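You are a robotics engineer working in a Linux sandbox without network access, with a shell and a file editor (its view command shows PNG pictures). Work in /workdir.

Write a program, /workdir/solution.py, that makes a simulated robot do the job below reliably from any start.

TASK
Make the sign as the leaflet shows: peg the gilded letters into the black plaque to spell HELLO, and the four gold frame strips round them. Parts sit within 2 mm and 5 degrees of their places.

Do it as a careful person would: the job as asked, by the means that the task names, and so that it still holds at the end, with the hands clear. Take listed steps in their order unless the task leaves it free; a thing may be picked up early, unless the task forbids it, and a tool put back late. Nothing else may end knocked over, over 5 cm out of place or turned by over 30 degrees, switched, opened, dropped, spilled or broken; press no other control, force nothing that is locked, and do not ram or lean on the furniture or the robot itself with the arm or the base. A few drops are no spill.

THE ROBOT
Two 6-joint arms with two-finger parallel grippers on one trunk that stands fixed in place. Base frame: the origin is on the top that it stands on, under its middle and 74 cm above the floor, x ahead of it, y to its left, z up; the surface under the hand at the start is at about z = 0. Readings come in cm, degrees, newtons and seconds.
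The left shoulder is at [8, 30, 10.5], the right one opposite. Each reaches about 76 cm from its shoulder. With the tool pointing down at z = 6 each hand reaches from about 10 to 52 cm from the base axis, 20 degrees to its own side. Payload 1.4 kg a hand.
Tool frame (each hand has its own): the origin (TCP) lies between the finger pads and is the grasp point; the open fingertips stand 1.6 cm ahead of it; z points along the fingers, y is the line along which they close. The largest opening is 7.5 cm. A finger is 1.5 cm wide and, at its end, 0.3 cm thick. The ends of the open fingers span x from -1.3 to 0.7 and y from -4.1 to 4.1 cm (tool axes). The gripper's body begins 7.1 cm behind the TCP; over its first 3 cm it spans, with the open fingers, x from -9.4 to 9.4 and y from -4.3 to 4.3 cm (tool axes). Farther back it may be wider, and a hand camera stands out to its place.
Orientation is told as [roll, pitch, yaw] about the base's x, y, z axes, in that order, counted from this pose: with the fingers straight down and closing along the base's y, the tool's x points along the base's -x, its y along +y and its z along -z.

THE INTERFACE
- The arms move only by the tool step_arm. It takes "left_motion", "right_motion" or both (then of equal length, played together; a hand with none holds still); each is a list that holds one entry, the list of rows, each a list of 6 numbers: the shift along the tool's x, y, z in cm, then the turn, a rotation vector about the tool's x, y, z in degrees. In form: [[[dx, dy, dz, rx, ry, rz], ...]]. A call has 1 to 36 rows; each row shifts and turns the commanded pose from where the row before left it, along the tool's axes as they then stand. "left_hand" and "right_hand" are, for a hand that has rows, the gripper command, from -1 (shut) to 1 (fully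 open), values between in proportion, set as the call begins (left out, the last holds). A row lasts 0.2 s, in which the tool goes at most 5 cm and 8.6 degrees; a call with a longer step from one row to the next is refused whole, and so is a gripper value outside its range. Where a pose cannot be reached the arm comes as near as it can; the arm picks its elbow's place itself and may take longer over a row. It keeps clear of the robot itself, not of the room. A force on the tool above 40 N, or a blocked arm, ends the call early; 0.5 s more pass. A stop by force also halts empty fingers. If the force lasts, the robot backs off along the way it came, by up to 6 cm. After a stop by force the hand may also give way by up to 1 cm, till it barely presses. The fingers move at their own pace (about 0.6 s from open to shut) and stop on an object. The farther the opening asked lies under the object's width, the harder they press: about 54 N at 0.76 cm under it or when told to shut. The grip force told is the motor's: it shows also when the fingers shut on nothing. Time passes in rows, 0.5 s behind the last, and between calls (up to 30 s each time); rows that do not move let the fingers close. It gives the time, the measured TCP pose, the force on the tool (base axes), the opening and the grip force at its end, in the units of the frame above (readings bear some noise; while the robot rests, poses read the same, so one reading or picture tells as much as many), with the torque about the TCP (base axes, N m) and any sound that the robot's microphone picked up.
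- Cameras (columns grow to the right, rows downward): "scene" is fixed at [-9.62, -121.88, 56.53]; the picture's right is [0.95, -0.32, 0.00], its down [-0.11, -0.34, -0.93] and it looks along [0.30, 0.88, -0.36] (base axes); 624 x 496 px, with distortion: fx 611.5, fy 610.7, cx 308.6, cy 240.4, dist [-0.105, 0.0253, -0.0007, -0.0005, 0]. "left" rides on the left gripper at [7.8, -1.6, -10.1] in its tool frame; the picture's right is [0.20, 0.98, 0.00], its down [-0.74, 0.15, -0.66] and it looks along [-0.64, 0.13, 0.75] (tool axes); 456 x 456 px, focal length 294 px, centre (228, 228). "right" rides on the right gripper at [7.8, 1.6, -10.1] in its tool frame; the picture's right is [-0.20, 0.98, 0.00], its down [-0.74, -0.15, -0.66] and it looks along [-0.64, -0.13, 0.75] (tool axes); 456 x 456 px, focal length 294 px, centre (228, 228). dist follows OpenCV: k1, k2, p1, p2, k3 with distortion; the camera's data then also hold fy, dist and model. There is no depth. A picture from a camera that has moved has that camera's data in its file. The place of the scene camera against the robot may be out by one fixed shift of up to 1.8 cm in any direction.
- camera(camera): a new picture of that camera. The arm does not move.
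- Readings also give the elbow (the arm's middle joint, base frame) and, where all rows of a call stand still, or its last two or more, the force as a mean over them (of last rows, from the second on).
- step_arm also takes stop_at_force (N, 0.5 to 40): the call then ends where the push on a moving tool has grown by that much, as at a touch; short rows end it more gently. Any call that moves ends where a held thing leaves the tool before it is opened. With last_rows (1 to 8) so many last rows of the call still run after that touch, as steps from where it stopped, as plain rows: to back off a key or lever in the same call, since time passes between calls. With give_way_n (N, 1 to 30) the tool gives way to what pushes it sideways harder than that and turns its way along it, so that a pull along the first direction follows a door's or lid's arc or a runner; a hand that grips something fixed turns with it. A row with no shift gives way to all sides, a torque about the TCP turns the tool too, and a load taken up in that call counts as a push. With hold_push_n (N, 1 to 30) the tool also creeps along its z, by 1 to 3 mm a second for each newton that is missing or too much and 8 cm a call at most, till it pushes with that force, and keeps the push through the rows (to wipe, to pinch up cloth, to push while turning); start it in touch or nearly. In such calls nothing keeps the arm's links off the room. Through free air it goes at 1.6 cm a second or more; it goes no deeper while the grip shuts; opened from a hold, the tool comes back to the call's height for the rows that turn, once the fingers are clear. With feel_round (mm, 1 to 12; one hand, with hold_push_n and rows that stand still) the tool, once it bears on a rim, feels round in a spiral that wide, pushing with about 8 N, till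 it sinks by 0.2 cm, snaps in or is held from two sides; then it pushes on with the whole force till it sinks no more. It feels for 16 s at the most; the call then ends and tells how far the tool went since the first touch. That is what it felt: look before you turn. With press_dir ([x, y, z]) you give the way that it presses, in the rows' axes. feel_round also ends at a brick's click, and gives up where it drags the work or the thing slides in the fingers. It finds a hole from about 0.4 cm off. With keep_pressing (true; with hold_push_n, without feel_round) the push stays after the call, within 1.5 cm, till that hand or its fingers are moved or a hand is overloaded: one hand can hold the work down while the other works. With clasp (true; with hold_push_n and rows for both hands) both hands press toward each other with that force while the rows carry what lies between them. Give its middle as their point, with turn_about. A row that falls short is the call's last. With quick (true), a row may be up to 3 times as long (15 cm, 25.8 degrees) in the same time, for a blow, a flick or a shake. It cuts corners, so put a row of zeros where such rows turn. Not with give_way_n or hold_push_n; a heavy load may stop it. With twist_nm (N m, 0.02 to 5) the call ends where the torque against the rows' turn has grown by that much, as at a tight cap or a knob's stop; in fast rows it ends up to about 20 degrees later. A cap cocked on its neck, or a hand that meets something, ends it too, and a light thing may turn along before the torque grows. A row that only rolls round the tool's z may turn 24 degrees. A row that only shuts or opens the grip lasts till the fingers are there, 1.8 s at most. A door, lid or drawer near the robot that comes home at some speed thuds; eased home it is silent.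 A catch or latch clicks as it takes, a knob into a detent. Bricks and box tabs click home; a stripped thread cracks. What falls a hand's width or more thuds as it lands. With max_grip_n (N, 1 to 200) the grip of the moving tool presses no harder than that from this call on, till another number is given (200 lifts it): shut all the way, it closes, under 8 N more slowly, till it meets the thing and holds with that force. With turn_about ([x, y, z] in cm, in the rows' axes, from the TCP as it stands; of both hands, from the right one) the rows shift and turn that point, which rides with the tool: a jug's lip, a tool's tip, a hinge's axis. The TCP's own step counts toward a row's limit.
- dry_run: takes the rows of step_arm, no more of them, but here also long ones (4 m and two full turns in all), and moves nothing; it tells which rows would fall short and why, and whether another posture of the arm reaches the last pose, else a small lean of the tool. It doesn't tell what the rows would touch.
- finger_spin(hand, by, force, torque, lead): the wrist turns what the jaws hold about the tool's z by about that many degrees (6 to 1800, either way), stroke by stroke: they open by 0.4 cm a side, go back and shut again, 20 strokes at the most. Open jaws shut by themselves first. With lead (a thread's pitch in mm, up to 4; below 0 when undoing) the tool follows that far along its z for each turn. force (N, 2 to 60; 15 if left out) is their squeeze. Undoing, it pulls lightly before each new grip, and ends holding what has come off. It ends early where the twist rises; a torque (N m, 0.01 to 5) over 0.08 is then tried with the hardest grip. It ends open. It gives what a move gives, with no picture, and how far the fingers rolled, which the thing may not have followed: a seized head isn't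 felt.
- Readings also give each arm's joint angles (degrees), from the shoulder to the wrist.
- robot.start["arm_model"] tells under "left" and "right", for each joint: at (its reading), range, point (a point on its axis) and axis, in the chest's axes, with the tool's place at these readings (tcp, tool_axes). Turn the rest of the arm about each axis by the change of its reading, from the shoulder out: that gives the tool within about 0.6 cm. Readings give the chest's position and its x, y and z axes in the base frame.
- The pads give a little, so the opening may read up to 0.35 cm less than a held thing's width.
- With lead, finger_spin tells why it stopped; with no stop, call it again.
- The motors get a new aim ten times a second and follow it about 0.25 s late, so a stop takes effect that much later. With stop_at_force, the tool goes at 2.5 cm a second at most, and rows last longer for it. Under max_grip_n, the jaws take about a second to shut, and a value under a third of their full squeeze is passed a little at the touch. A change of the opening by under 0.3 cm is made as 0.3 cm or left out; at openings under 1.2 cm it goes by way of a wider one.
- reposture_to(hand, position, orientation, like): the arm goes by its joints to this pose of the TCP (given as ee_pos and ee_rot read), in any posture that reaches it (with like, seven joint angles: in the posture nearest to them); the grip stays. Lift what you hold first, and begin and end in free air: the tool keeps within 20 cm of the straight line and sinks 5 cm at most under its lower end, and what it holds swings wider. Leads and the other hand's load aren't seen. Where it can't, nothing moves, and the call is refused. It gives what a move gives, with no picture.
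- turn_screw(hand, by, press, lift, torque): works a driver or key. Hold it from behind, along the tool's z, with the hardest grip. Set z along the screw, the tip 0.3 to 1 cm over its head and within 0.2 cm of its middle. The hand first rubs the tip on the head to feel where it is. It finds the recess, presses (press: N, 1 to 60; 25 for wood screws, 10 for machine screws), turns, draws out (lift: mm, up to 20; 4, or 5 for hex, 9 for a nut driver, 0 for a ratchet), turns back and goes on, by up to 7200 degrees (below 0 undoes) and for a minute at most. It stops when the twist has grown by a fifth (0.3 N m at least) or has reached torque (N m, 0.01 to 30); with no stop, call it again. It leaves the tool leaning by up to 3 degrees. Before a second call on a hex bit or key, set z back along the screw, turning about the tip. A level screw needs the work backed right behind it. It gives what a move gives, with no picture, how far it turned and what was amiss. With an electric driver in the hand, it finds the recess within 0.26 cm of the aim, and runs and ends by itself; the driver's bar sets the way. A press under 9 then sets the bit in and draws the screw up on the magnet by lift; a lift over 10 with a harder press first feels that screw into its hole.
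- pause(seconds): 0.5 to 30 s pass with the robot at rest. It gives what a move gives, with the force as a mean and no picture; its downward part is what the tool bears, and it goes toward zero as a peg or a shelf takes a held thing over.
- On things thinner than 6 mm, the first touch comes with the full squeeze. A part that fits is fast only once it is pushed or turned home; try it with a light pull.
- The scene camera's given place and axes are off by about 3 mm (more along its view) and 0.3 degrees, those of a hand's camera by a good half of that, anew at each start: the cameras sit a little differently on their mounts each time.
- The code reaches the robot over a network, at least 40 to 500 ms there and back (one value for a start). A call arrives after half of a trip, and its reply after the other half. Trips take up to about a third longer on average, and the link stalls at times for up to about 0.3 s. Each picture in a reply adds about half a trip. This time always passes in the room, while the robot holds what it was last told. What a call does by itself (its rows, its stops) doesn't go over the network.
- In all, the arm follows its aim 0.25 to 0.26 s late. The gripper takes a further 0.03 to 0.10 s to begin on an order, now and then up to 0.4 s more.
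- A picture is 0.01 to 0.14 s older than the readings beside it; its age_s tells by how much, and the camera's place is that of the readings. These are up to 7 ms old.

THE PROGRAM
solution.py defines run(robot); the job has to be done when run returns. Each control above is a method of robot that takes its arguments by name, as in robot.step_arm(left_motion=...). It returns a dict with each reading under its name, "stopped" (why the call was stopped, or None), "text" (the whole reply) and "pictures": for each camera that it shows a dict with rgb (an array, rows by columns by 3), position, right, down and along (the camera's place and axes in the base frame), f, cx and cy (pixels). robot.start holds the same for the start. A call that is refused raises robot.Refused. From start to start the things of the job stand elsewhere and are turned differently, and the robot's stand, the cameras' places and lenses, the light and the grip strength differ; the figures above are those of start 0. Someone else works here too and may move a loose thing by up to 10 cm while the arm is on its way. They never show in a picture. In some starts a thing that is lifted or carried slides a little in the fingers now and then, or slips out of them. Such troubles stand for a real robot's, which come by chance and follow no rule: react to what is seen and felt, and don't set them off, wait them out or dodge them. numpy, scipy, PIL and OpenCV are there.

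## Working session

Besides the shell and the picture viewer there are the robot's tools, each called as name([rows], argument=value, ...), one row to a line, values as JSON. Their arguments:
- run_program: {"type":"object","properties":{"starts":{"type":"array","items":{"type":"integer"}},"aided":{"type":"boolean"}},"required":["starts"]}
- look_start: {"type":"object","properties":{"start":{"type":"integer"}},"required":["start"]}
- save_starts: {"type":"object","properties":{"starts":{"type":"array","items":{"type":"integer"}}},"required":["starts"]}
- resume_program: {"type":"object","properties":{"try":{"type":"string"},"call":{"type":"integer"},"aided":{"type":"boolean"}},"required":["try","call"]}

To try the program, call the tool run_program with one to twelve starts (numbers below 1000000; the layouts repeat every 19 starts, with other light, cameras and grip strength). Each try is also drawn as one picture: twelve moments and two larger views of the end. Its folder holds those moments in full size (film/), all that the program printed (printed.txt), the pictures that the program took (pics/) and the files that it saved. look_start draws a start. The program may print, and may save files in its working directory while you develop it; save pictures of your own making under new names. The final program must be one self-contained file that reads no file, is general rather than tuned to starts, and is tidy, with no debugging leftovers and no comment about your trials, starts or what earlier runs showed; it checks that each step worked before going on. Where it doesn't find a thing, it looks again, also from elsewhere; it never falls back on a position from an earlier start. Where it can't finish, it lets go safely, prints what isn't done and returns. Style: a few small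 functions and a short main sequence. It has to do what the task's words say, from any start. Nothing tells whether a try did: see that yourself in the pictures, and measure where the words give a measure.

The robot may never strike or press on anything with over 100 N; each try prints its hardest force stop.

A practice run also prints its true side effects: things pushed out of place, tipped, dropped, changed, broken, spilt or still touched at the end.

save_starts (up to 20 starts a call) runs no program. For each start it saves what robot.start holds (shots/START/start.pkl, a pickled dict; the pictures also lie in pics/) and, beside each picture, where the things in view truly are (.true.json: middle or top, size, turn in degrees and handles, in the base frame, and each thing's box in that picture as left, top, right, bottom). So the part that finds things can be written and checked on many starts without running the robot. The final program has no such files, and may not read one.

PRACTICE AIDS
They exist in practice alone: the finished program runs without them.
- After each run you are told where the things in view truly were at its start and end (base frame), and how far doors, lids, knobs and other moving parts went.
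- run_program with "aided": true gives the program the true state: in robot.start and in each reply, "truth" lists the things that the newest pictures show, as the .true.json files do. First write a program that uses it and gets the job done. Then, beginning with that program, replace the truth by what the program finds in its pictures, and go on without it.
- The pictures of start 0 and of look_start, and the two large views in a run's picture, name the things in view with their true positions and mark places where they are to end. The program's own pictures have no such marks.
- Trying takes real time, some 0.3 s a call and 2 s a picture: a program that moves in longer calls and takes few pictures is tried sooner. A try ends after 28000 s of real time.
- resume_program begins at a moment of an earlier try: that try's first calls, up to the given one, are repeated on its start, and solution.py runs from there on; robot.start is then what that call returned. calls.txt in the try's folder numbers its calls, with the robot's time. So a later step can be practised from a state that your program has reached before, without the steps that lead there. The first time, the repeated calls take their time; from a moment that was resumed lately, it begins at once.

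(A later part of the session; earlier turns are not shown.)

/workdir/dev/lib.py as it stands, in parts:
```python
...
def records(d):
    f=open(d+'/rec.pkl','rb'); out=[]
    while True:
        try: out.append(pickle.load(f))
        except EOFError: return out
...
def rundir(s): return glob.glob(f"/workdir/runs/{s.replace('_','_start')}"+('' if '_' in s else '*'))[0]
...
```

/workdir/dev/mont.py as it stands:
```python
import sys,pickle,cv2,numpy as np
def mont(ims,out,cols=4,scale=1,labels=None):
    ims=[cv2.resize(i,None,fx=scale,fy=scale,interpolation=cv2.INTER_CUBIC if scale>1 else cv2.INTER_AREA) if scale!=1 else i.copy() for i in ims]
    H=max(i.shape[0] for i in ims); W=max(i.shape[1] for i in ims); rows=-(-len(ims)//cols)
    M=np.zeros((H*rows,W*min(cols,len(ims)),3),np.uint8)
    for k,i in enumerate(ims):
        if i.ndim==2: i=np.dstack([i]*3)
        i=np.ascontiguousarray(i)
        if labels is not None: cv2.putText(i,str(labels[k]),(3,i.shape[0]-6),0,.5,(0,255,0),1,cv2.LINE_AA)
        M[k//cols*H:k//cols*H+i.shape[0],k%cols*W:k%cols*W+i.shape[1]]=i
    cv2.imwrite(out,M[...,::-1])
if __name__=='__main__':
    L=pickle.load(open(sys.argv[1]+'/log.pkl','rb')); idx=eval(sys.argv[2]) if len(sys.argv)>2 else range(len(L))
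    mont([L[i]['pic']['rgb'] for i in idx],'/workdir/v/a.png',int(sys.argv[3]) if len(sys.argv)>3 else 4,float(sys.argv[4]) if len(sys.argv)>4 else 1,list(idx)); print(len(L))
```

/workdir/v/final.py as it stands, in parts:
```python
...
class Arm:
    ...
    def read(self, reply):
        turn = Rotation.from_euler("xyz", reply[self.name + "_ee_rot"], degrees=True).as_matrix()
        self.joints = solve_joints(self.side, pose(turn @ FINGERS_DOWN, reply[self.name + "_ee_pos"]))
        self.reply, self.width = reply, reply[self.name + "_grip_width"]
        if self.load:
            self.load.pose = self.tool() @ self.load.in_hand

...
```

```bash
cd /workdir && ls runs/024_start63 runs/024_start63/snap | head -60; cut -c1-220 runs/024_start63/log.txt | head -70; cat dev/sn.py dev/lib.py
```

```text
runs/024_start63:
calls.txt
cp_594.pkl
cp_615.pkl
film
film.png
log.txt
pics
printed.txt
rec.pkl
snap
solution.py

runs/024_start63/snap:
0598_sign.jpg
0599_sign.jpg
0600_hand0.jpg
0600_hand1.jpg
0600_sign.jpg
0602_sign.jpg
0603_hand0.jpg
0603_hand1.jpg
0603_sign.jpg
0605_sign.jpg
0606_hand0.jpg
0606_hand1.jpg
0606_sign.jpg
0613_sign.jpg
0615_seated0.jpg
0615_seated1.jpg
0615_sign.jpg
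0617_sign.jpg
0619_sign.jpg
0621_seated0.jpg
0621_seated1.jpg
0621_seated2.jpg
0621_sign.jpg
[594 0] == checkpoint short strip
[594 0] == checkpoint peg
[598 1074]   sign [-0.13 -0.04  0.02 -0.09  0.3  -0.07] 0.55 19 0.3
[599 1074]   sign [-0.09 -0.08 -0.12  0.08  0.05  0.05] 0.57 -20 0.7
[600 1074]   sign [-0.01 -0.03  0.    0.    0.   -0.07] 0.0 0 0
[600 1074]   sign [-0.01 -0.03  0.    0.    0.   -0.07] 0.0 0 0.35
[600 1074]   in hand [-0.03  0.    0.05  0.08 -0.52 -0.15] 0.45 0.84
[602 1077]   sign [-0.13  0.02 -0.08 -0.02  0.01  0.1 ] 0.54 -22 0.7
[603 1077]   sign [-0.2  -0.06  0.05 -0.2   0.21 -0.28] 0.51 15 0
[603 1077]   sign [-0.2  -0.06  0.05 -0.2   0.21 -0.28] 0.51 15 0.35
[603 1077]   in hand [ 0.03  0.01 -0.03  0.13  0.45  0.12] 0.49 0.81
[603 1077] line up [ 0.02  0.04 -0.1   0.02  0.02 -0.05] [ 0.6 -1.6  2.8]
[605 1079]   sign [-0.15 -0.01 -0.09 -0.02  0.06  0.07] 0.54 -23 0.7
[606 1079]   sign [-0.18 -0.06  0.04 -0.19  0.12 -0.21] 0.49 11 0
[606 1079]   sign [-0.18 -0.06  0.04 -0.19  0.12 -0.21] 0.49 11 0.35
[606 1079]   in hand [ 0.01 -0.   -0.    0.07  0.45  0.66] 0.48 0.81
[606 1079]   at [-0.01  0.1  -0.13 -0.02  0.03 -0.06] [0.  0.3 8.1]
[608 1087]   stopped: stopped in row 4 (right hand): the force on the tool changed by as much as was asked; the commanded pose now lies on the row's line, as far along as the tool got
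[608 1087]   pushed [-0.07  0.17 -0.13 -0.07  0.08 -0.08] [-4.3 -0.3  5.3]
[613 1092]   sign [-0.11  0.01 -0.12  0.06 -0.13 -0.04] 0.61 -18 0.7
[615 1096]   sign [-0.1  -0.07  0.03  0.12  0.2  -0.21] 0.61 0 0.7
[615 1096] seated short strip [-0.01  0.  ] 0.61 0.85; [0.03 0.04] 0.58 0.85; [1.08 0.8 ] 0.24 0.65; flip 2.9
[615 1096] == checkpoint done
[617 1100]   sign [-0.07 -0.04 -0.1  -0.03 -0.08  0.1 ] 0.61 -12 0.7
[619 1102]   sign [-0.   -0.02 -0.03  0.09 -0.16 -0.06] 0.6 -55 0.7
[621 1106]   sign [-0.14 -0.1  -0.2  -0.23  0.21 -0.11] 0.59 -43 0.7
[621 1106] seated H [-0.02 -0.03] 0.58 1.00; [-0.01 -0.02] 0.58 1.00; [0.68 0.83] 0.35 0.93; flip 2.3
[621 1106] seated L [0.02 0.03] 0.60 1.00; [0.03 0.04] 0.60 1.00; [0.06 0.06] 0.60 1.00; flip 10.6
[621 1106] seated long strip [-0.04 -0.01] 0.75 0.86; [-0.03  0.  ] 0.75 0.86; [-0.01  0.44] 0.57 0.85; flip 2.5
[621 1106] seated long strip [-0.03 -0.01] 0.55 0.86; [-0.02  0.  ] 0.54 0.86; [0.15 0.08] 0.54 0.85; flip 1.9
[621 1106] seated short strip [-0.01 -0.01] 0.59 0.70; [0.02 0.01] 0.58 0.70; [0.8 0.8] 0.49 0.69; flip 2.6
[621 1106] seated short strip [-0.01  0.04] 0.52 0.78; [0.01 0.05] 0.51 0.77; [0.68 0.4 ] 0.31 0.68; flip 2.3
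[621 1106] seated L [0.03 0.02] 0.57 1.00; [0.04 0.03] 0.57 1.00; [0.06 0.06] 0.57 1.00; flip 11.7
[621 1106] seated E [-0.01 -0.01] 0.61 1.00; [-0.   -0.01] 0.60 1.00; [0.69 0.85] 0.36 0.98; flip 2.3
[621 1106] seated O [-0.    0.01] 0.59 1.00; [0.01 0.02] 0.59 1.00; [0.06 0.06] 0.60 1.00; flip 1.7
[622 1111] cpu 5
import sys,glob,cv2
sys.path.insert(0,'/workdir/dev')
from mont import mont
d=glob.glob(f'/workdir/runs/{sys.argv[1]}*')[0] if '_' not in sys.argv[1] else glob.glob(f"/workdir/runs/{sys.argv[1].replace('_','_start')}")[0]
fs=[f for a in sys.argv[2:] for f in sorted(glob.glob(f"{d}/snap/{int(a.rstrip('abcdefghijklmnopqrstuvwxyz')):04d}_{a.lstrip('0123456789')}*"))]
mont([cv2.imread(f)[...,::-1] for f in fs],'/workdir/v/a.png',4 if len(fs)>6 else 3 if len(fs)!=4 else 2)
import glob,pickle,sys,time
sys.path.insert(0,'/workdir/dev')
exec(compile(''.join(open(f).read() for f in sorted(glob.glob('/workdir/src/*.py'))),'sol','exec'))
from mont import mont
np.set_printoptions(precision=2,suppress=True,linewidth=250)
def overlay(view,items,scale=3,half=55,centre=None):
    sh,T=items[0]; c=view.project(at(T,sh.middle) if centre is None else centre).round().astype(int); c=np.clip(c,half,455-half)
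    im=cv2.resize(np.clip((view.rgb/255.)**.75*280,0,255).astype(np.uint8)[c[1]-half:c[1]+half,c[0]-half:c[0]+half],None,fx=scale,fy=scale,interpolation=cv2.INTER_CUBIC)
    for sh,T in items:
        for p in visible_edges(sh,T,view)[1]:
            cv2.circle(im,tuple((((p-c+half+.5)*scale-.5)*4).round().astype(int)),3,(0,255,0),-1,cv2.LINE_AA,2)
    return im

def log(*a): print(*a)
def records(d):
    f=open(d+'/rec.pkl','rb'); out=[]
    while True:
        try: out.append(pickle.load(f))
        except EOFError: return out
def decoded(r):
    return dict(r,pictures={c:dict(p,rgb=cv2.imdecode(p['rgb'],1)) for c,p in r['pictures'].items()})
class Diverged(BaseException): pass
class Replay:
    class Refused(Exception): pass
    def __init__(s,d,stop=10**9): s.R=records(d); s.start=decoded(s.R[0][2]); s.k=0; s.stop=stop; s.last=s.start
    def __getattr__(s,name):
        def call(**kw):
            s.k+=1
            if s.k>=min(len(s.R),s.stop) or s.R[s.k][0]!=name: raise Diverged(s.k)
            r=s.R[s.k][2]
            if 'refused' in r: raise s.Refused(r['refused'])
            s.last=decoded(r); return s.last
        return call
def unplain(x):
    if isinstance(x,tuple) and x[0]=='view':
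        v=View.__new__(View); v.__dict__.update(x[1]); return v
    return [unplain(y) for y in x] if isinstance(x,list) else x
def kept(f): return unplain(pickle.load(open(f,'rb')))
def dataset(d):
    R=records(d)
    def mk(x):
        if isinstance(x,tuple) and x[0]=='view':
            x=x[1]; v=View(decoded(R[x['call']][2])['pictures'][x['arm']],x['camera'],x['tool'],x['width'],x['white']); v.arm=x['arm']; return v
        return [mk(y) for y in x] if isinstance(x,list) else x
    S,out,truth=mk(pickle.load(open(d+'/views.pkl','rb')))
    return S,out,truth,pickle.load(open(d+'/cal.pkl','rb'))[2]
def bright(v): return np.clip((v.rgb/255.)**.75*280,0,255).astype(np.uint8)
def true_frame(truth,P):
    t=[t for t in truth if 'plaque' in t['name']][0]
    return P@inv(pose(rot(t['yaw']*Z),(*t['centre'][:2],2.4)))
def snap(*a): pass
def checkpoint(*a): pass
_h=open('/workdir/dev/hook.py').read(); exec(_h[_h.index('def restore'):_h.index('def resumed')])
def rundir(s): return glob.glob(f"/workdir/runs/{s.replace('_','_start')}"+('' if '_' in s else '*'))[0]
def cell_at(d,call): return restore(None,f'{rundir(d)}/cp_{call}.pkl')
def views_of(d,cell,calls,first=0):
    out={}; calls=set(calls); cell=copy.deepcopy(cell); k=first
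    for a in cell.arms: a.load=None
    for name,kw,r in records(rundir(d))[1:]:
        if 'refused' in r: continue
        k+=1
        if name=='camera':
            if k in calls:
                a=cell.arms[kw['camera']=='right']; t=a.tool(); out[k]=View(decoded(r)['pictures'][a.name],t@a.camera(),t,a.width,a.white); out[k].arm=a.name
        else: cell.arms['right_motion' in kw].read(r)
    return out
```

```bash
cd /workdir && python dev/sn.py 024_63 598s 599s 600s 600h 603s 603h && cat src/c_arm.py | sed -n 1,112p && cat src/h_survey.py
```

```text
# -------------------------------------------------------------------------------------------- arms
# Joints: base yaw, shoulder, elbow, wrist pitch, wrist yaw and roll. A side is 1 (left) or -1 (right).

LINKS = [((0, 0, 0), Z), ((2, 0, 10.5), Y), ((0, 0, 26.4), Y), ((-6, 0, 24.5), Y), ((0, 0, 7.4), X), ((0, 0, 0), Z)]
TCP = np.array([4.4, 0, 16.62])
LIMITS = np.array([[-125, 125], [-70, 110], [22, 170], [-88, 88], [-80, 80], [-118, 118]], float)
WEIGHTS = [(1, (0, 0, 13), 14), (2, (-4, 0, 13), 10), (3, (0, 0, 5), 4.5), (4, (0, 0, 3), 4), (5, (0, 0, 7), 6)]
FINGERS_DOWN = np.diag([-1.0, 1, -1])
OPEN = 7.5
# Sections of a finger along the tool's z: z, back x, front x and thickness.
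FINGER = np.array([(-7, -9.4, 1, 3.2), (-5, -6, 1, 2.8), (-3, -3.3, 0.9, 1.6), (-1, -1.7, 0.75, 0.8),
                   (0, -1.1, 0.7, 0.55), (1.5, -0.55, 0.6, 0.3)])
FINGERTIP = np.array([0.67, 0.16, 1.47])


def link_frames(side, q):
    """The frames of the six links and of the tool."""
    q = np.asarray(q, float)
    frames = [shift((6, 30 * side, 0))]
    for k, (origin, axis) in enumerate(LINKS):
        frames.append(frames[-1] @ pose(rot(q[..., k, None] * axis), origin))
    return frames[1:] + [frames[-1] @ shift(TCP)]


def solve_joints(side, T):
    """The elbow-up joint angles for tool poses; out of reach they break the elbow's limit."""
    R = T[..., :3, :3]
    x, y, z = np.moveaxis(at(T, -TCP) - (6, 30 * side, 10.5), -1, 0)
    yaw = np.arctan2(y, x)
    c, s = np.cos(yaw), np.sin(yaw)
    swing = np.arcsin(np.clip(s * R[..., 0, 2] - c * R[..., 1, 2], -1, 1))
    pitch = (np.arctan2(c * R[..., 0, 2] + s * R[..., 1, 2], R[..., 2, 2]) + 1) % (2 * np.pi) - 1
    out, up = np.hypot(x, y) - 2 - 7.4 * np.sin(pitch), z - 7.4 * np.cos(pitch)
    upper, fore = 26.4, np.hypot(6, 24.5)
    bend = np.arccos(np.clip((out ** 2 + up ** 2 - upper ** 2 - fore ** 2) / (2 * upper * fore), -1, 1))
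    shoulder = np.arctan2(out, up) - np.arctan2(fore * np.sin(bend), upper + fore * np.cos(bend))
    elbow = bend + np.arctan2(6, 24.5)
    across = np.stack([c * np.cos(pitch), s * np.cos(pitch), -np.sin(pitch)], -1)
    roll = np.arctan2(-(across * R[..., 1]).sum(-1), (across * R[..., 0]).sum(-1))
    return np.degrees(np.stack([yaw, shoulder, elbow, pitch - shoulder - elbow, swing, roll], -1))


def joint_margin(q):
    return np.minimum(q - LIMITS[:, 0], LIMITS[:, 1] - q).min(-1)


def within_limits(q, margin):
    return np.clip(q, LIMITS[:, 0] + margin, LIMITS[:, 1] - margin)


def joint_loads(q):
    """Roughly the torque that the arm's weight puts on each joint, in N m."""
    frames = link_frames(1, q)
    return np.stack([sum(np.cross(at(frames[k], centre) - frames[j][..., :3, 3], -weight * Z / 100)
                         * (frames[j][..., :3, :3] @ axis) for k, centre, weight in WEIGHTS if k >= j).sum(-1)
                     for j, (_, axis) in enumerate(LINKS)], -1)


def hand_boxes(side):
    """The rail, the wrist, the camera's stalk and the camera, in the tool's frame."""
    y = -1.8 * side
    return [((-9.6, -5.2, -10.5), (1, 5.2, -6.8)), ((-9.4, -3.2, -21), (-1.2, 3.2, -10)),
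            ((-2, y - 0.8, -12.6), (8, y + 1.6, -10.4)), ((6.8, y - 1.8, -13.4), (11, y + 1.8, -9.4))]


def finger_section(z):
    return [np.interp(z, FINGER[:, 0], column) for column in FINGER.T[1:]]


def finger_points(width, coarse=1):
    rows = []
    for z in (1.5, 1, 0.5, 0, -0.6, -1.3, -2, -3, -4, -5, -6, -7)[::coarse]:
        back, front, thick = finger_section(z)
        rows += [(x, sign * (width / 2 + t), z) for x in span(back, front, coarse * max(0.6, -z / 2))
                 for t in (0, thick) for sign in (-1, 1)]
    return np.array(rows)


def finger_hulls(width):
    """The corners of the fingers' convex pieces, the two tips last."""
    return np.array([[(x, sign * (width / 2 + t), z) for z, back, front, thick in FINGER[k:k + 2]
                      for x in (back, front) for t in (0, thick)] for k in range(len(FINGER) - 1) for sign in (-1, 1)])


@functools.cache
def hand_points(side, width, coarse=1):
    boxes = [box_points(*box, 2.5 + coarse) for box in hand_boxes(side)]
    return np.vstack([finger_points(width, coarse)] + boxes)


def finger_distance(points, width):
    x, y, z = np.moveaxis(points, -1, 0)
    back, front, thick = finger_section(z)
    out = np.abs(y) - width / 2
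    gaps = np.array([np.maximum(0.8 * (back - x), x - front), np.maximum(-out, 0.9 * (out - thick)),
                     np.maximum(z - 1.5, -7 - z)])
    return norm(np.maximum(gaps, 0), axis=0) + np.minimum(gaps.max(0), 0)


def body_distance(points, side):
    return np.min([box_distance(points, *box) for box in hand_boxes(side)], 0)


def arm_balls(side, q):
    """Balls round the links behind the hand: their centres, and their radii."""
    frames = link_frames(side, q)
    balls = [(0, (0, 0, 3), 4.7), (1, (0, 0, 0), 4.7), (1, (0, 0, 6), 4), (1, (0, 0, 12), 3.6), (1, (0, 0, 19), 4),
             (2, (0, 0, 0), 5.5), (2, (-5, 0, 5), 4.5), (2, (-6, 0, 11), 3.5), (2, (-6, 0, 17), 3.5),
             (3, (0, 0, 0), 4.5), (3, (-6.5, 0, 6.5), 4.6), (4, (0, 0, 0), 4)]
    return np.stack([at(frames[k], centre) for k, centre, _ in balls], -2), np.array([r for _, _, r in balls])


# ------------------------------------------------------------------------------------------ survey

TURNS = orientations(20)
# The printed letters along the leaflet's lower row, as strokes: to the left of its middle, and up the sheet.
PRINTS = [((19, 4.6), (19.6, 7)), ((16.7, 6), (15.9, 8.5)), ((2.5, 6.4), (-2.1, 5.4)), ((-5.7, 8.1), (-10.2, 7.2)),
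          ((-13.5, 6.9), (-18.5, 6.7))]


def scan(cell, arm, spots):
    """Pictures that between them show these spots of the table."""
    views = []
    park(cell, cell.other(arm))
    while len(spots):
        target = spots[norm(spots - arm.tool()[:3, 3], axis=1).argmax()]
        near = spots[norm(spots - target, axis=1) < 25].mean(0)
        options, sights = map(np.vstack, zip(*(viewpoints(arm, [aim], 31) for aim in (target, near))))
        seen = in_sight(arm.tool(options) @ arm.camera(), spots)
        gain = seen @ np.exp(-norm(spots - target, axis=1) / 30)
        try:
            views.append(look_from(cell, arm, options, np.maximum(angle(sights, -Z) - 25, 0) - 2 * gain))
            spots = spots[~in_sight(views[-1].camera, spots)]
        except Setback:
            pass
        spots = spots[norm(spots - target, axis=1) > 1]
    return views


def sample(views, colour, points, blur):
    """For each view the colour's strength at the points, and whether the view shows them."""
    for view in views:
        pixels = view.project(points)
        ahead = (points - view.camera[:3, 3]) @ view.camera[:3, 2] > 8
        yield lookup(cv2.GaussianBlur(view.maps[colour], (0, 0), blur), pixels), lookup(view.free, pixels) * ahead


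def find_leaflet(cell, views):
    """The pose of the leaflet's foot, from the row of printed letters near it."""
    prints = np.vstack([np.linspace((0, *a), (0, *b), 3) for a, b in PRINTS])
    best = np.array([24.0, 0, 0])
    for step, reach, blur in ((0.8, (9, 14, 4), 6), (0.2, (4, 4, 4), 3)):
        trials = best + grid(*[np.arange(-k, k + 1) for k in reach]) * step * (1, 1, 2.5)
        stands = pose(rot((90 + trials[:, 2:]) * Z), trials[:, [1, 0, 2]] * (1, 1, 0) - PLAQUE_TOP * Z)
        stands = cell.plaque @ stands @ pose(rot(LEAFLET_LEAN * Y))
        strength, shown = np.moveaxis(list(sample(views, "magenta", apply(stands, prints), blur)), 1, 0)
        scores = ((np.minimum(strength, 0.4) * shown).sum(0) / (shown.sum(0) + 0.5)).mean(1)
        best = trials[scores.argmax()]
    return stands[scores.argmax()] if scores.max() > 0.15 else None


def top_view(cell, views, colour):
    """A map of the table's loose things of that colour, and the place of each of its cells."""
    places = grid(np.arange(0, 60, 0.4), np.arange(-66, 66, 0.4), [2]).reshape(150, -1, 3)
    total = weights = 1e-6
    for view, (strength, shown) in zip(views, sample(views, colour, places, 1)):
        clear = np.ones_like(view.free)
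        if cell.leaflet is not None:
            sheet = [grid([0], (y, y + 7), (z, z + 3)) for y in range(-21, 21, 7) for z in range(3, 30, 3)]
            view.paint(clear, apply(cell.leaflet, sheet), 0)
        for part in cell.parts:
            view.paint(clear, part.hulls(), 0, 4)
        pixels = view.project(places)
        weight = shown * lookup(clear * (1 - 0.9 * view.glare), pixels) * unit(view.camera[:3, 3] - places)[..., 2] ** 6
        total, weights = total + strength * weight, weights + weight
    return np.float32(total / (weights + 0.01)), places


def bar(length, width, turn):
    """A filter that averages a map over a bar turned by that angle."""
    reach = np.arange(-int(length / 0.8) - 1, int(length / 0.8) + 2) * 0.4
    local = grid(reach, reach, [0]) @ rot(turn * Z)
    inside = ramp(-box_distance(local, (-length / 2, -width / 2, -1), (length / 2, width / 2, 1)), -0.2, 0.2)
    return inside.reshape(len(reach), -1) / inside.sum()


def leads(cell, views):
    """Where unknown parts seem to lie: the names they may have, and a rough pose."""
    found = []
    for colour, kinds in (("magenta", [("HELO", 3, 3, 0.15)]), ("gold", [(["long strip"], 28, 0.8, 0.55),
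                                                                       (["short strip"], 9.5, 0.8, 0.45)])):
        image, places = top_view(cell, views, colour)
        for names, length, width, least in kinds:
            turns = np.arange(0, 180, 2 if length > 3 else 180)
            filters = [bar(length, width, turn) for turn in turns]
            for _ in range(8):
                matches = np.array([cv2.filter2D(image, -1, kernel) for kernel in filters])
                best = np.unravel_index(matches.argmax(), matches.shape)
                if matches[best] < least:
                    break
                T = pose(rot(turns[best[0]] * Z), places[best[1:]])
                found.append((names, T))
                half = np.array([length, width, 1]) / 2
                image[box_distance(apply(inv(T), places), -half, half) < (1.2 if length > 3 else 2.2)] = 0
    return found


def strip_guesses(shape, T, views):
    """A strip near a rough pose, on each of its faces and either way round."""
    moves = RANDOM.normal(0, 1, (1000, 6)) * (0.7, 0.6, 0.7, 0, 130 / shape.length, 50 / shape.length)
    best = search(shape, T @ twist(moves) @ shift(-shape.middle), views, 1, (0, 1, 1))[0]
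    across = unit(np.cross(Z, best[:3, 0]))
    axis = pose(np.transpose([best[:3, 0], across, np.cross(best[:3, 0], across)]), at(best, shape.middle))
    return flips(shape, axis @ shift(-shape.middle))


def letter_guesses(shape, T, views):
    """The likeliest poses of a letter near a rough place."""
    places = T[:3, 3] + grid(span(-2.5, 2.5, 0.3), span(-2.5, 2.5, 0.3), span(-1.3, 2.5, 0.3))
    maps = [cv2.GaussianBlur(view.votes(shape.colour) + 0.42, (0, 0), 16) for view in views]
    votes = sum(np.log(lookup(image, view.project(places))) for view, image in zip(views, maps))
    return search(shape, pose(TURNS, places[votes.argmax()]) @ shift(-shape.patches.mean(0)), views, 4, (1, 1, 1))


def flips(shape, T):
    """The poses in which the part fills much the same box as in this one."""
    rolls = rot(np.c_[0:360:90 if shape.colour == "gold" else 180] * X)
    turns = pose(np.vstack([rolls, rot(180 * Z) @ rolls])[:len(rolls) * (3 - len(shape.twins))])
    return T @ shift(shape.middle) @ turns @ shift(-shape.middle)


def trial(cell, name, T, views):
    """Fits the named part from that pose, and scores the fit by the pictures and by how it rests on the ground."""
    shape = SHAPES[name]
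    slack = (1, 0.5, 0.5, 1, 10, 10) if shape.colour == "gold" else (1, 1, 1, 30, 30, 30)
    fit = fit_pose(shape, fit_pose(shape, T, views, frame=T @ shift(shape.middle), slack=slack).pose, views, FINE)
    skin = apply(fit.pose, shape.skin)
    adrift = min(abs(cell.ground_distance(points).min()) for points in (skin, skin[shape.skin[:, 2] > -0.01]))
    sunk = -min(skin[:, 2].min(), boxes_distance(skin, cell.board, BOARD[:1]).min())
    return fit.evidence - len(views) * np.clip((adrift - 0.3, sunk - 0.3), 0, 0.5) @ (4, 10), name, fit


def recognise(cell, names, T, views):
    """The unlike fits of the named parts near a rough pose, as (score, name, fit), the best first."""
    guesses = strip_guesses if "strip" in names[0] else letter_guesses
    found = [trial(cell, name, start, views) for name in names for start in guesses(SHAPES[name], T, views)]
    found.sort(key=lambda entry: -entry[0])
    for rank in (0, 1):
        box = found[rank][2].pose
        found += [trial(cell, name, start, views) for name in names for start in flips(SHAPES[name], box)]
    found.sort(key=lambda entry: -entry[0])
    kinds = [[entry for entry in found if entry[1] == name] for name in names]
    best = [kind[k] for name, kind in zip(names, kinds)
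            for k in unlike(SHAPES[name], np.array([fit.pose for _, _, fit in kind]), 2)]
    return sorted(best, key=lambda entry: -entry[0])


def look_at(cell, points, earlier, arms=None):
    """A picture of the points from a side that the earlier views were not taken from, across a row of them."""
    middle, row = np.mean(points, 0), unit(points[-1] - points[0])
    seen = [middle - view.camera[:3, 3] for view in earlier if in_sight(view.camera, middle[None])[0]]
    region = (np.array(points)[:, None] + grid([-2, 2], [-2, 2], [-1, 1])).reshape(-1, 3)
    arms = arms or sorted(cell.arms, key=lambda arm: abs(middle[1] - 30 * arm.side))
    for arm in arms:
        other = cell.other(arm)
        options, sights = map(np.vstack, zip(*(viewpoints(arm, region, distance) for distance in (19, 24, 30))))
        if len(options):
            if not other.load:
                park(cell, other)
            novelty = np.min([np.full(len(sights), 55)] + [angle(sights, way) for way in seen], 0)
            hidden = np.mean([(other.distance(point - sights[:, None] * np.c_[3:21:3]) < 0.5).any(1)
                              for point in points], 0)
            distance = norm((arm.tool(options) @ arm.camera())[:, :3, 3] - middle, axis=1)
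            askew = (angle(sights, -Z) - 38) ** 2 / 25 + 40 * (sights @ row) ** 2
            with contextlib.suppress(Setback):
                view = look_from(cell, arm, options, askew - novelty + 100 * hidden + 2 * distance)
                return view.without(other.hulls())
    raise Setback("there is no place to look from")


def sections(shape):
    """Rows of points on a part, each to be seen in one picture: all of a small part, each end of a long one."""
    reach = max(shape.length / 2 - 3, 0)
    rows = [(-reach - 2, 4 - reach), (reach - 4, reach + 2)] if reach > 5 else [(-reach, reach)]
    return np.multiply.outer(rows, X)


def inspect(cell, names, T):
    """Looks at a thing from several sides till it is clear what it is and how it lies."""
    rows, views = apply(T, sections(SHAPES[names[0]])), []
    for count in (4 - len(rows), 1, 2):
        for points in np.repeat(rows, count, 0):
            views.append(cell.view_of(look_at(cell, points, views)))
        (score, name, fit), *others = recognise(cell, names, T, views)
        log('inspect', name, untwist(fit.pose), round(score), [(n[:2], round(s)) for s, n, _ in others[:2]], fit.clarity.round(2), round(fit.showing, 2))  # DEV
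        if fit.showing < 0.3:
            return None
        lead = 0.7 if "strip" in name else 2
        if sure(fit, 0.07) and all(rival < score - lead * len(views) for rival, _, _ in others):
            break
    for k, view in enumerate(views): snap(f'inspect{k}', view, SHAPES[name], fit.pose, rows[k * len(rows) // 4 % len(rows)].mean(0))  # DEV
    return Part(name, fit.pose) if sure(fit) else None


def survey(cell, middle=(30, 0), reach=100):
    """Finds and measures the missing parts within that reach of a point of the table."""
    spots, views = grid(span(10, 56, 4), span(-56, 56, 4), [2]), []
    spots = spots[norm(spots[:, :2] - middle, axis=1) < reach]
    for arm in cell.arms[::-1]:
        mine = (spots[:, 1] * arm.side >= 0) & (norm(spots[:, :2] - (6, 30 * arm.side), axis=1) > 8)
        views += scan(cell, arm, spots[mine]) if mine.any() else []
    if cell.leaflet is None and reach >= 100:
        cell.leaflet = find_leaflet(cell, views)
    for names, T in leads(cell, views):
        with contextlib.suppress(Setback):
            part = set(names) & set(cell.missing()) and inspect(cell, names, T)
            if part and all(other.distance(apply(part.pose, part.shape.patches)).min() > -0.4 for other in cell.parts):
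                cell.parts.append(part)
    surplus = collections.Counter(part.name for part in cell.parts) - KIT
    cell.forget(lambda part: part.name in surplus)
```

View /workdir/v/a.png

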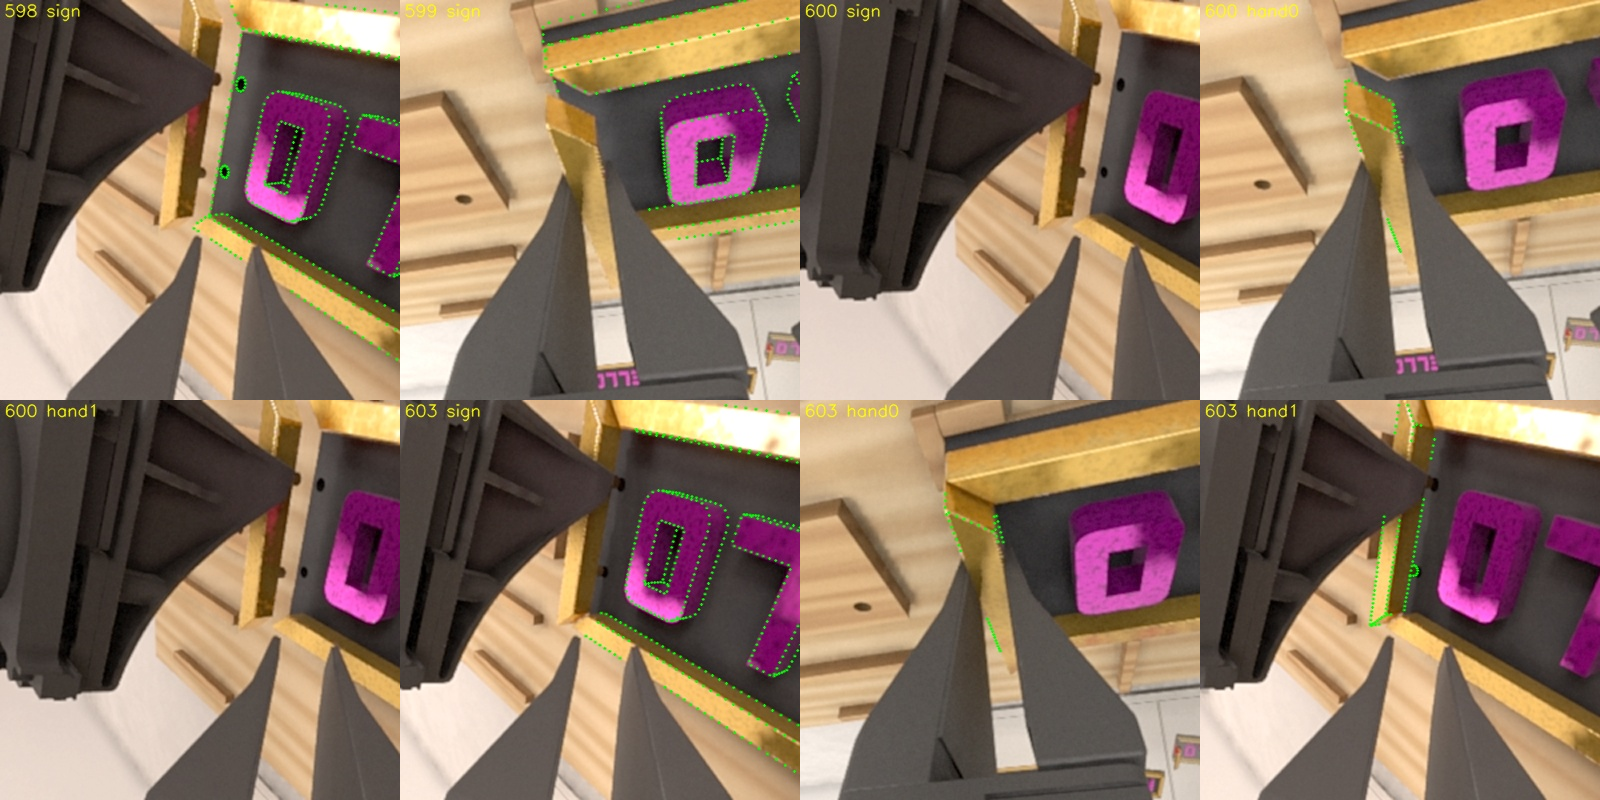

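```bash
cd /workdir && cat > dev/t70.py <<'E'
exec(open('/workdir/dev/lib.py').read())
R=records(rundir('024_63'))
for k,(name,kw,r) in enumerate(R[:12]):
    print(594+k,name,[x for x in kw if 'motion' not in x] , [x for x in kw if 'motion' in x], kw.get('camera'), r.get('left_ee_pos'), r.get('right_ee_pos'))
print(R[4][2].keys())
print(R[4][2].get('text'))
print({k:v for k,v in list(R[4][2]['pictures'].values())[0].items() if k!='rgb'})
E
python dev/t70.py; cat dev/hook.py; cat src/f_room.py
```

```text
594 start [] [] None [18.01, 48.87, 21.91] [49.06, -40.78, 11.26]
595 step_arm [] ['right_motion'] None [18.01, 48.86, 21.91] [27.69, -29.2, 10.75]
596 step_arm [] ['right_motion'] None [18.01, 48.86, 21.91] [27.85, -29.36, 7.07]
597 step_arm [] ['left_motion'] None [32.96, -20.59, 10.9] [27.88, -29.37, 7.05]
598 camera ['camera'] [] left None None
599 camera ['camera'] [] right None None
600 camera ['camera'] [] left None None
601 step_arm [] ['right_motion'] None [32.96, -20.64, 10.92] [27.9, -29.4, 5.7]
602 camera ['camera'] [] right None None
603 camera ['camera'] [] left None None
604 step_arm ['stop_at_force'] ['right_motion'] None [32.98, -20.64, 10.92] [27.93, -29.43, 4.57]
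605 camera ['camera'] [] right None None
dict_keys(['stopped', 'text', 'taken', 'pictures'])
taken
{'position': array([ 27.04, -13.06,  19.41]), 'right': array([-0.23,  0.64, -0.73]), 'down': array([0.83, 0.52, 0.2 ]), 'along': array([ 0.5 , -0.56, -0.65]), 'f': 294.1, 'cx': 228.0, 'cy': 228.0, 'age_s': 0.045}


# ---- development only
import pickle, time, traceback, os, glob
np.set_printoptions(precision=2, suppress=True, linewidth=190)
_LOG = open('log.txt', 'w')
_T = [0.0, 0]
RESUME = None
def log(*a): print(f'[{_T[1]} {_T[0]:.0f}]', *a, file=_LOG, flush=True)
def snap(tag, view, shape, T, centre=None):
    os.makedirs('snap', exist_ok=True)
    half = 80 if shape.length < 8 else 150
    c = np.clip(view.project(at(T, shape.middle) if centre is None else centre).round().astype(int), half, 455 - half); k = 200 / half
    im = np.clip((view.rgb / 255.) ** .7 * 280, 0, 255).astype(np.uint8)[c[1] - half:c[1] + half, c[0] - half:c[0] + half]
    im = cv2.resize(im, (400, 400), interpolation=cv2.INTER_CUBIC)
    for p in visible_edges(shape, T, view)[1]:
        cv2.circle(im, tuple((((p - c + half + .5) * k - .5) * 4).round().astype(int)), 3, (0, 255, 0), -1, cv2.LINE_AA, 2)
    cv2.putText(im, f'{_T[1]} {tag}', (4, 16), 0, .55, (255, 255, 0), 1, cv2.LINE_AA)
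    cv2.imwrite(f'snap/{_T[1]:04d}_{tag}.jpg', im[..., ::-1])
def checkpoint(cell, tag):
    log('== checkpoint', tag)
    arms = [{k: v for k, v in a.__dict__.items() if k not in ('robot', 'load')} | {'load': cell.parts.index(a.load) if a.load else None} for a in cell.arms]
    parts = [{k: v for k, v in p.__dict__.items() if k != 'shape'} for p in cell.parts]
    rest = {k: v for k, v in cell.__dict__.items() if k not in ('arms', 'parts', 'in_work')}
    pickle.dump((arms, parts, rest), open(f'cp_{_T[1]}.pkl', 'wb'))
def restore(robot, file):
    arms, parts, rest = pickle.load(open(file, 'rb'))
    cell = Cell.__new__(Cell); cell.__dict__.update(rest); cell.setbacks = collections.Counter(); cell.parts, cell.arms = [], []
    for p in parts:
        cell.parts.append(Part(p['name'], p['pose'])); cell.parts[-1].__dict__.update(p)
    for a in arms:
        arm = Arm.__new__(Arm); arm.__dict__.update(a); arm.robot = robot; arm.load = None if a['load'] is None else cell.parts[a['load']]; cell.arms.append(arm)
    cell.in_work = next((a.load for a in cell.arms if a.load), None)
    return cell
def resumed(robot):
    if RESUME and robot.start["t"] > 1:
        _T[1] = RESUME[1]
        return restore(robot, f'/workdir/runs/{RESUME[0]}/cp_{RESUME[1]}.pkl')
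class Recorder:
    def __init__(s, robot):
        s.robot, s.start, s.Refused = robot, robot.start, robot.Refused
        s.file = open('rec.pkl', 'wb'); s.put('start', {}, robot.start); s.last = robot.start
    def put(s, name, kw, reply):
        reply = dict(reply)
        reply['pictures'] = {c: dict(p, rgb=cv2.imencode('.png', p['rgb'])[1]) for c, p in (reply.get('pictures') or {}).items()}
        pickle.dump((name, kw, reply), s.file); s.file.flush()
    def __getattr__(s, name):
        def call(**kw):
            try: reply = getattr(s.robot, name)(**kw)
            except s.Refused as e:
                s.put(name, kw, {'refused': str(e)}); log('REFUSED', name, e); raise
            s.put(name, kw, reply); _T[0] = reply.get('t', _T[0]); _T[1] += 1; s.last = reply
            if reply.get('stopped'): log('  stopped:', reply['stopped'])
            if 'feel_round' in kw: log('  felt:', [l for l in reply['text'].split('\n') if 'first touch' in l or 'feel' in l][:2])
            return reply
        return call
_run = run
def run(robot):
    t = time.process_time()
    robot = Recorder(robot); cell = resumed(robot)
    if cell: Cell.__init__ = lambda self, robot: self.__dict__.update(cell.__dict__)
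    try: _run(robot)
    except Exception:
        log(traceback.format_exc()); print(traceback.format_exc()[-700:])
    log('cpu', round(time.process_time() - t))
# -------------------------------------------------------------------------------------------- room

LOOKS = orientations(8)
HEADROOM, LIFT = 7.0, 3.0
# The project board with its blocks and rails, in the frame of the plaque where it first lies.
BOARD = [((-36, -7.4, -3), (36, 18.6, -1.3)), ((-34, -3, -3), (-20.8, 13.5, -0.3)),
         ((19.5, -3.9, -3), (25.5, 3.1, -0.3)), ((-8.4, 9, -3), (-7.6, 17, -0.3)), ((7.6, 9, -3), (8.4, 17, -0.3)),
         ((21, 7.25, -3), (30, 8.15, -0.3)), ((21, 14.25, -3), (30, 15.15, -0.3))]
LEAFLET = ((0, -21.5, 0), (20, 21.5, 31))
LEAFLET_LEAN = 29
TRUNK = [((-5, -5, 0), (5, 5, 10)), ((-30, -2.5, 0), (2.5, 2.5, 24)), ((-30, -2.5, 0), (-2, 2.5, 90))]


def boxes_distance(points, T, boxes):
    local = apply(inv(T), points.reshape(-1, 3)).astype(np.float32)
    return np.min([box_distance(local, *box) for box in boxes], 0).reshape(points.shape[:-1])


class Cell:
    """The two arms and what is known of the things round them."""

    def __init__(self, robot):
        self.arms = [Arm(robot, "left", 1), Arm(robot, "right", -1)]
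        self.plaque = self.board = self.leaflet = self.in_work = None
        self.parts, self.setbacks = [], collections.Counter()

    def other(self, arm):
        return self.arms[arm is self.arms[0]]

    def missing(self):
        """The names of the parts whose whereabouts are not known."""
        return KIT - collections.Counter(part.name for part in self.parts)

    def forget(self, in_doubt):
        """Drops what is known of the loose parts that are in doubt."""
        self.parts = [part for part in self.parts if part.seat is not None or not in_doubt(part)]

    def patience_used(self):
        """The number of setbacks at the present stage of the job."""
        return self.setbacks[sum(part.seat is not None for part in self.parts)]

    def whim(self, count=None):
        """Random costs, so that a plan that has failed is not made again and again."""
        return RANDOM.uniform(0, min(3 * self.patience_used(), 9), count)

    def tall_distance(self, points):
        """How far points are from the trunk and the leaflet, or from where the latter may stand."""
        trunk = boxes_distance(points, pose(), TRUNK)
        if self.leaflet is None:
            return np.minimum(trunk, 0.9 * (44 + 0.5 * points[..., 2] - points[..., 0]))
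        return np.minimum(trunk, boxes_distance(points, self.leaflet, [LEAFLET]))

    def ground_distance(self, points):
        return np.minimum(np.minimum(points[..., 2], boxes_distance(points, self.board, BOARD)),
                          boxes_distance(points, self.plaque, [((-15, -5.6, -3), (15, 5.6, 0))]))

    def air_gap(self, arm, q, alone=False, headroom=HEADROOM, width=None):
        """The clearance of the arm and its load on their way over the parts, at each joint position.

        `alone` supposes that the other arm gets out of the way.
        """
        points = arm.points(width)
        centres, radii = arm_balls(arm.side, q + arm.errors[6:12])
        points = np.concatenate([apply(arm.tool(q), points), centres[:, 5:]], 1)
        gaps = np.minimum(self.tall_distance(points), points[..., 2] - headroom + 2)
        shoulder = box_distance(points - (6, -30 * arm.side, 0), (-4, -4, 0), (4, 4, 25))
        gaps = np.minimum(gaps, shoulder if alone else self.other(arm).distance(points) - 1)
        gaps[:, 5 - len(radii):] -= radii[5:]
        own = norm(points[:, :5 - len(radii), None] - centres[:, None, :6], axis=3) - radii[:6]
        return np.minimum(np.minimum(gaps.min(1), own.min((1, 2))), joint_margin(q))

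    def finger_room(self, arm, tool, width, part):
        """The room that the hand has to spare among the things on the table, other than that part."""
        local = np.vstack([hand_points(arm.side, width), finger_points(width) - 1.5 * Z])
        points = apply(tool, local)
        gaps = [self.ground_distance(points)] + [other.distance(points) - 0.1 for other in self.parts
                                                 if other is not part and norm(other.pose[:3, 3] - tool[:3, 3]) < 30]
        return (np.min(gaps, 0) - 0.07 * (1.5 - local[:, 2])).min()

    def view_of(self, view, part=None):
        """The view without the known parts that stand in front of this one, or without all of them."""
        eye = view.camera[:3, 3]
        reach = part.distance(eye[None]) + 1 if part else np.inf
        return view.without([hull for other in self.parts if other is not part and other.distance(eye[None]) < reach
                             for hull in other.hulls()])


def overhead(arm, tool):
    """The joints for the tool raised till the hand and its load clear the parts, leaning where it has to."""
    q = within_limits(arm.joints_for(over(tool, np.arange(0, 20, 0.5)[:, None])), 2)
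    return q[np.argmax(apply(arm.tool(q), arm.points())[..., 2].min(1) > HEADROOM)]


def withdraw(arm, way):
    """Moves the tool straight that way, then up clear of the parts."""
    clear = arm.attainable(shift(way) @ arm.tool())
    arm.glide(clear, 1.2)
    arm.sweep([overhead(arm, clear)])


def rise(cell, arm):
    """Lifts a hand that is down among the parts."""
    if arm.load and pegged(cell, arm.load):
        unpeg(cell, arm)
    if apply(arm.tool(), arm.points())[:, 2].min() < HEADROOM - 1.5:
        withdraw(arm, LIFT * Z)


def route(cell, arm, goal):
    """The corners of a free way to a joint position, or None."""
    start = arm.joints
    need = min(2, cell.air_gap(arm, np.array([start, goal])).min() - 0.3)

    def free(a, b):
        path = np.linspace(a, b, int(np.abs(b - a).max() / 4) + 3)
        return all(cell.air_gap(arm, part).min() > need for part in (path[2::5], path))

    if free(start, goal):
        return [goal]
    reached = [[[start]], [[goal]]]
    backed = arm.joints_for(arm.tool(np.array([goal, start]))[:, None] @ shift(np.c_[[-6, -12]] * Z)).reshape(-1, 6)
    strays = start + (goal - start) * RANDOM.uniform(size=(200, 1)) + RANDOM.normal(0, np.c_[10:50:0.2], (200, 6))
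    for via in within_limits(np.vstack([strays[:8], backed, strays[8:]]), 4):
        if cell.air_gap(arm, via[None])[0] < 2:
            continue
        links = [next((way + [via] for way in ways[:7] if free(way[-1], via)), None) for ways in reached]
        if all(links):
            return links[0][1:] + links[1][-2::-1]
        for ways, link in zip(reached, links):
            ways += [link] if link else []


def travel(cell, arm, goal):
    rise(cell, arm)
    corners = route(cell, arm, goal)
    if corners is None:
        raise Setback("there is no free way for the arm")
    stopped = arm.sweep(corners)
    if stopped:
        raise Setback(stopped)


def park(cell, arm):
    """Takes the hand out to its own side, clear of the work."""
    goal = arm.joints_for(pose(rot(60 * arm.side * Z) @ rot(-25 * Y) @ FINGERS_DOWN, (17, 49 * arm.side, 22)))
    if np.abs(goal - arm.joints).max() > 8:
        travel(cell, arm, goal)


def in_sight(cameras, points):
    """Which points each camera would show beyond its fingers."""
    x, y, z = np.moveaxis(apply(inv(cameras), points), -1, 0)
    return (np.abs(x) < 0.72 * z) & (y > -0.73 * z) & (y < -0.17 * z) & (z < 52)


def viewpoints(arm, points, distance):
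    """Joint positions from which the camera has all the points in sight, and its way of looking from each."""
    camera = arm.camera()
    ray = camera[:3, :3] @ unit(np.array([0, -0.43, 1]))
    turns = rot(RANDOM.normal(0, 20, 3)) @ LOOKS
    turns = turns[turns[:, 2] @ ray < -0.45]
    aims = camera[:3, 3] + ray * distance * RANDOM.uniform(1, 1.2, (len(turns), 1))
    tools = pose(turns, np.mean(points, 0) - (turns @ aims[..., None])[..., 0])
    keep = in_sight(tools @ camera, points).all(1) & (joint_margin(solve_joints(arm.side, tools)) > 0)
    q = arm.joints_for(tools[keep])
    return q[joint_margin(q) > 4], (turns[keep] @ ray)[joint_margin(q) > 4]


def look_from(cell, arm, options, costs):
    """Takes a picture from the cheapest of the joint positions that the arm can get to."""
    rise(cell, arm)
    order = np.argsort(costs + 0.1 * np.abs(options - arm.joints).max(1))
    for k in range(0, len(order), 20):
        batch = options[order[k:k + 20]]
        for q in batch[cell.air_gap(arm, batch) > 2][:2]:
            corners = route(cell, arm, q)
            if corners and not arm.sweep(corners):
                return arm.look()
    raise Setback("there is no place to look from")
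```

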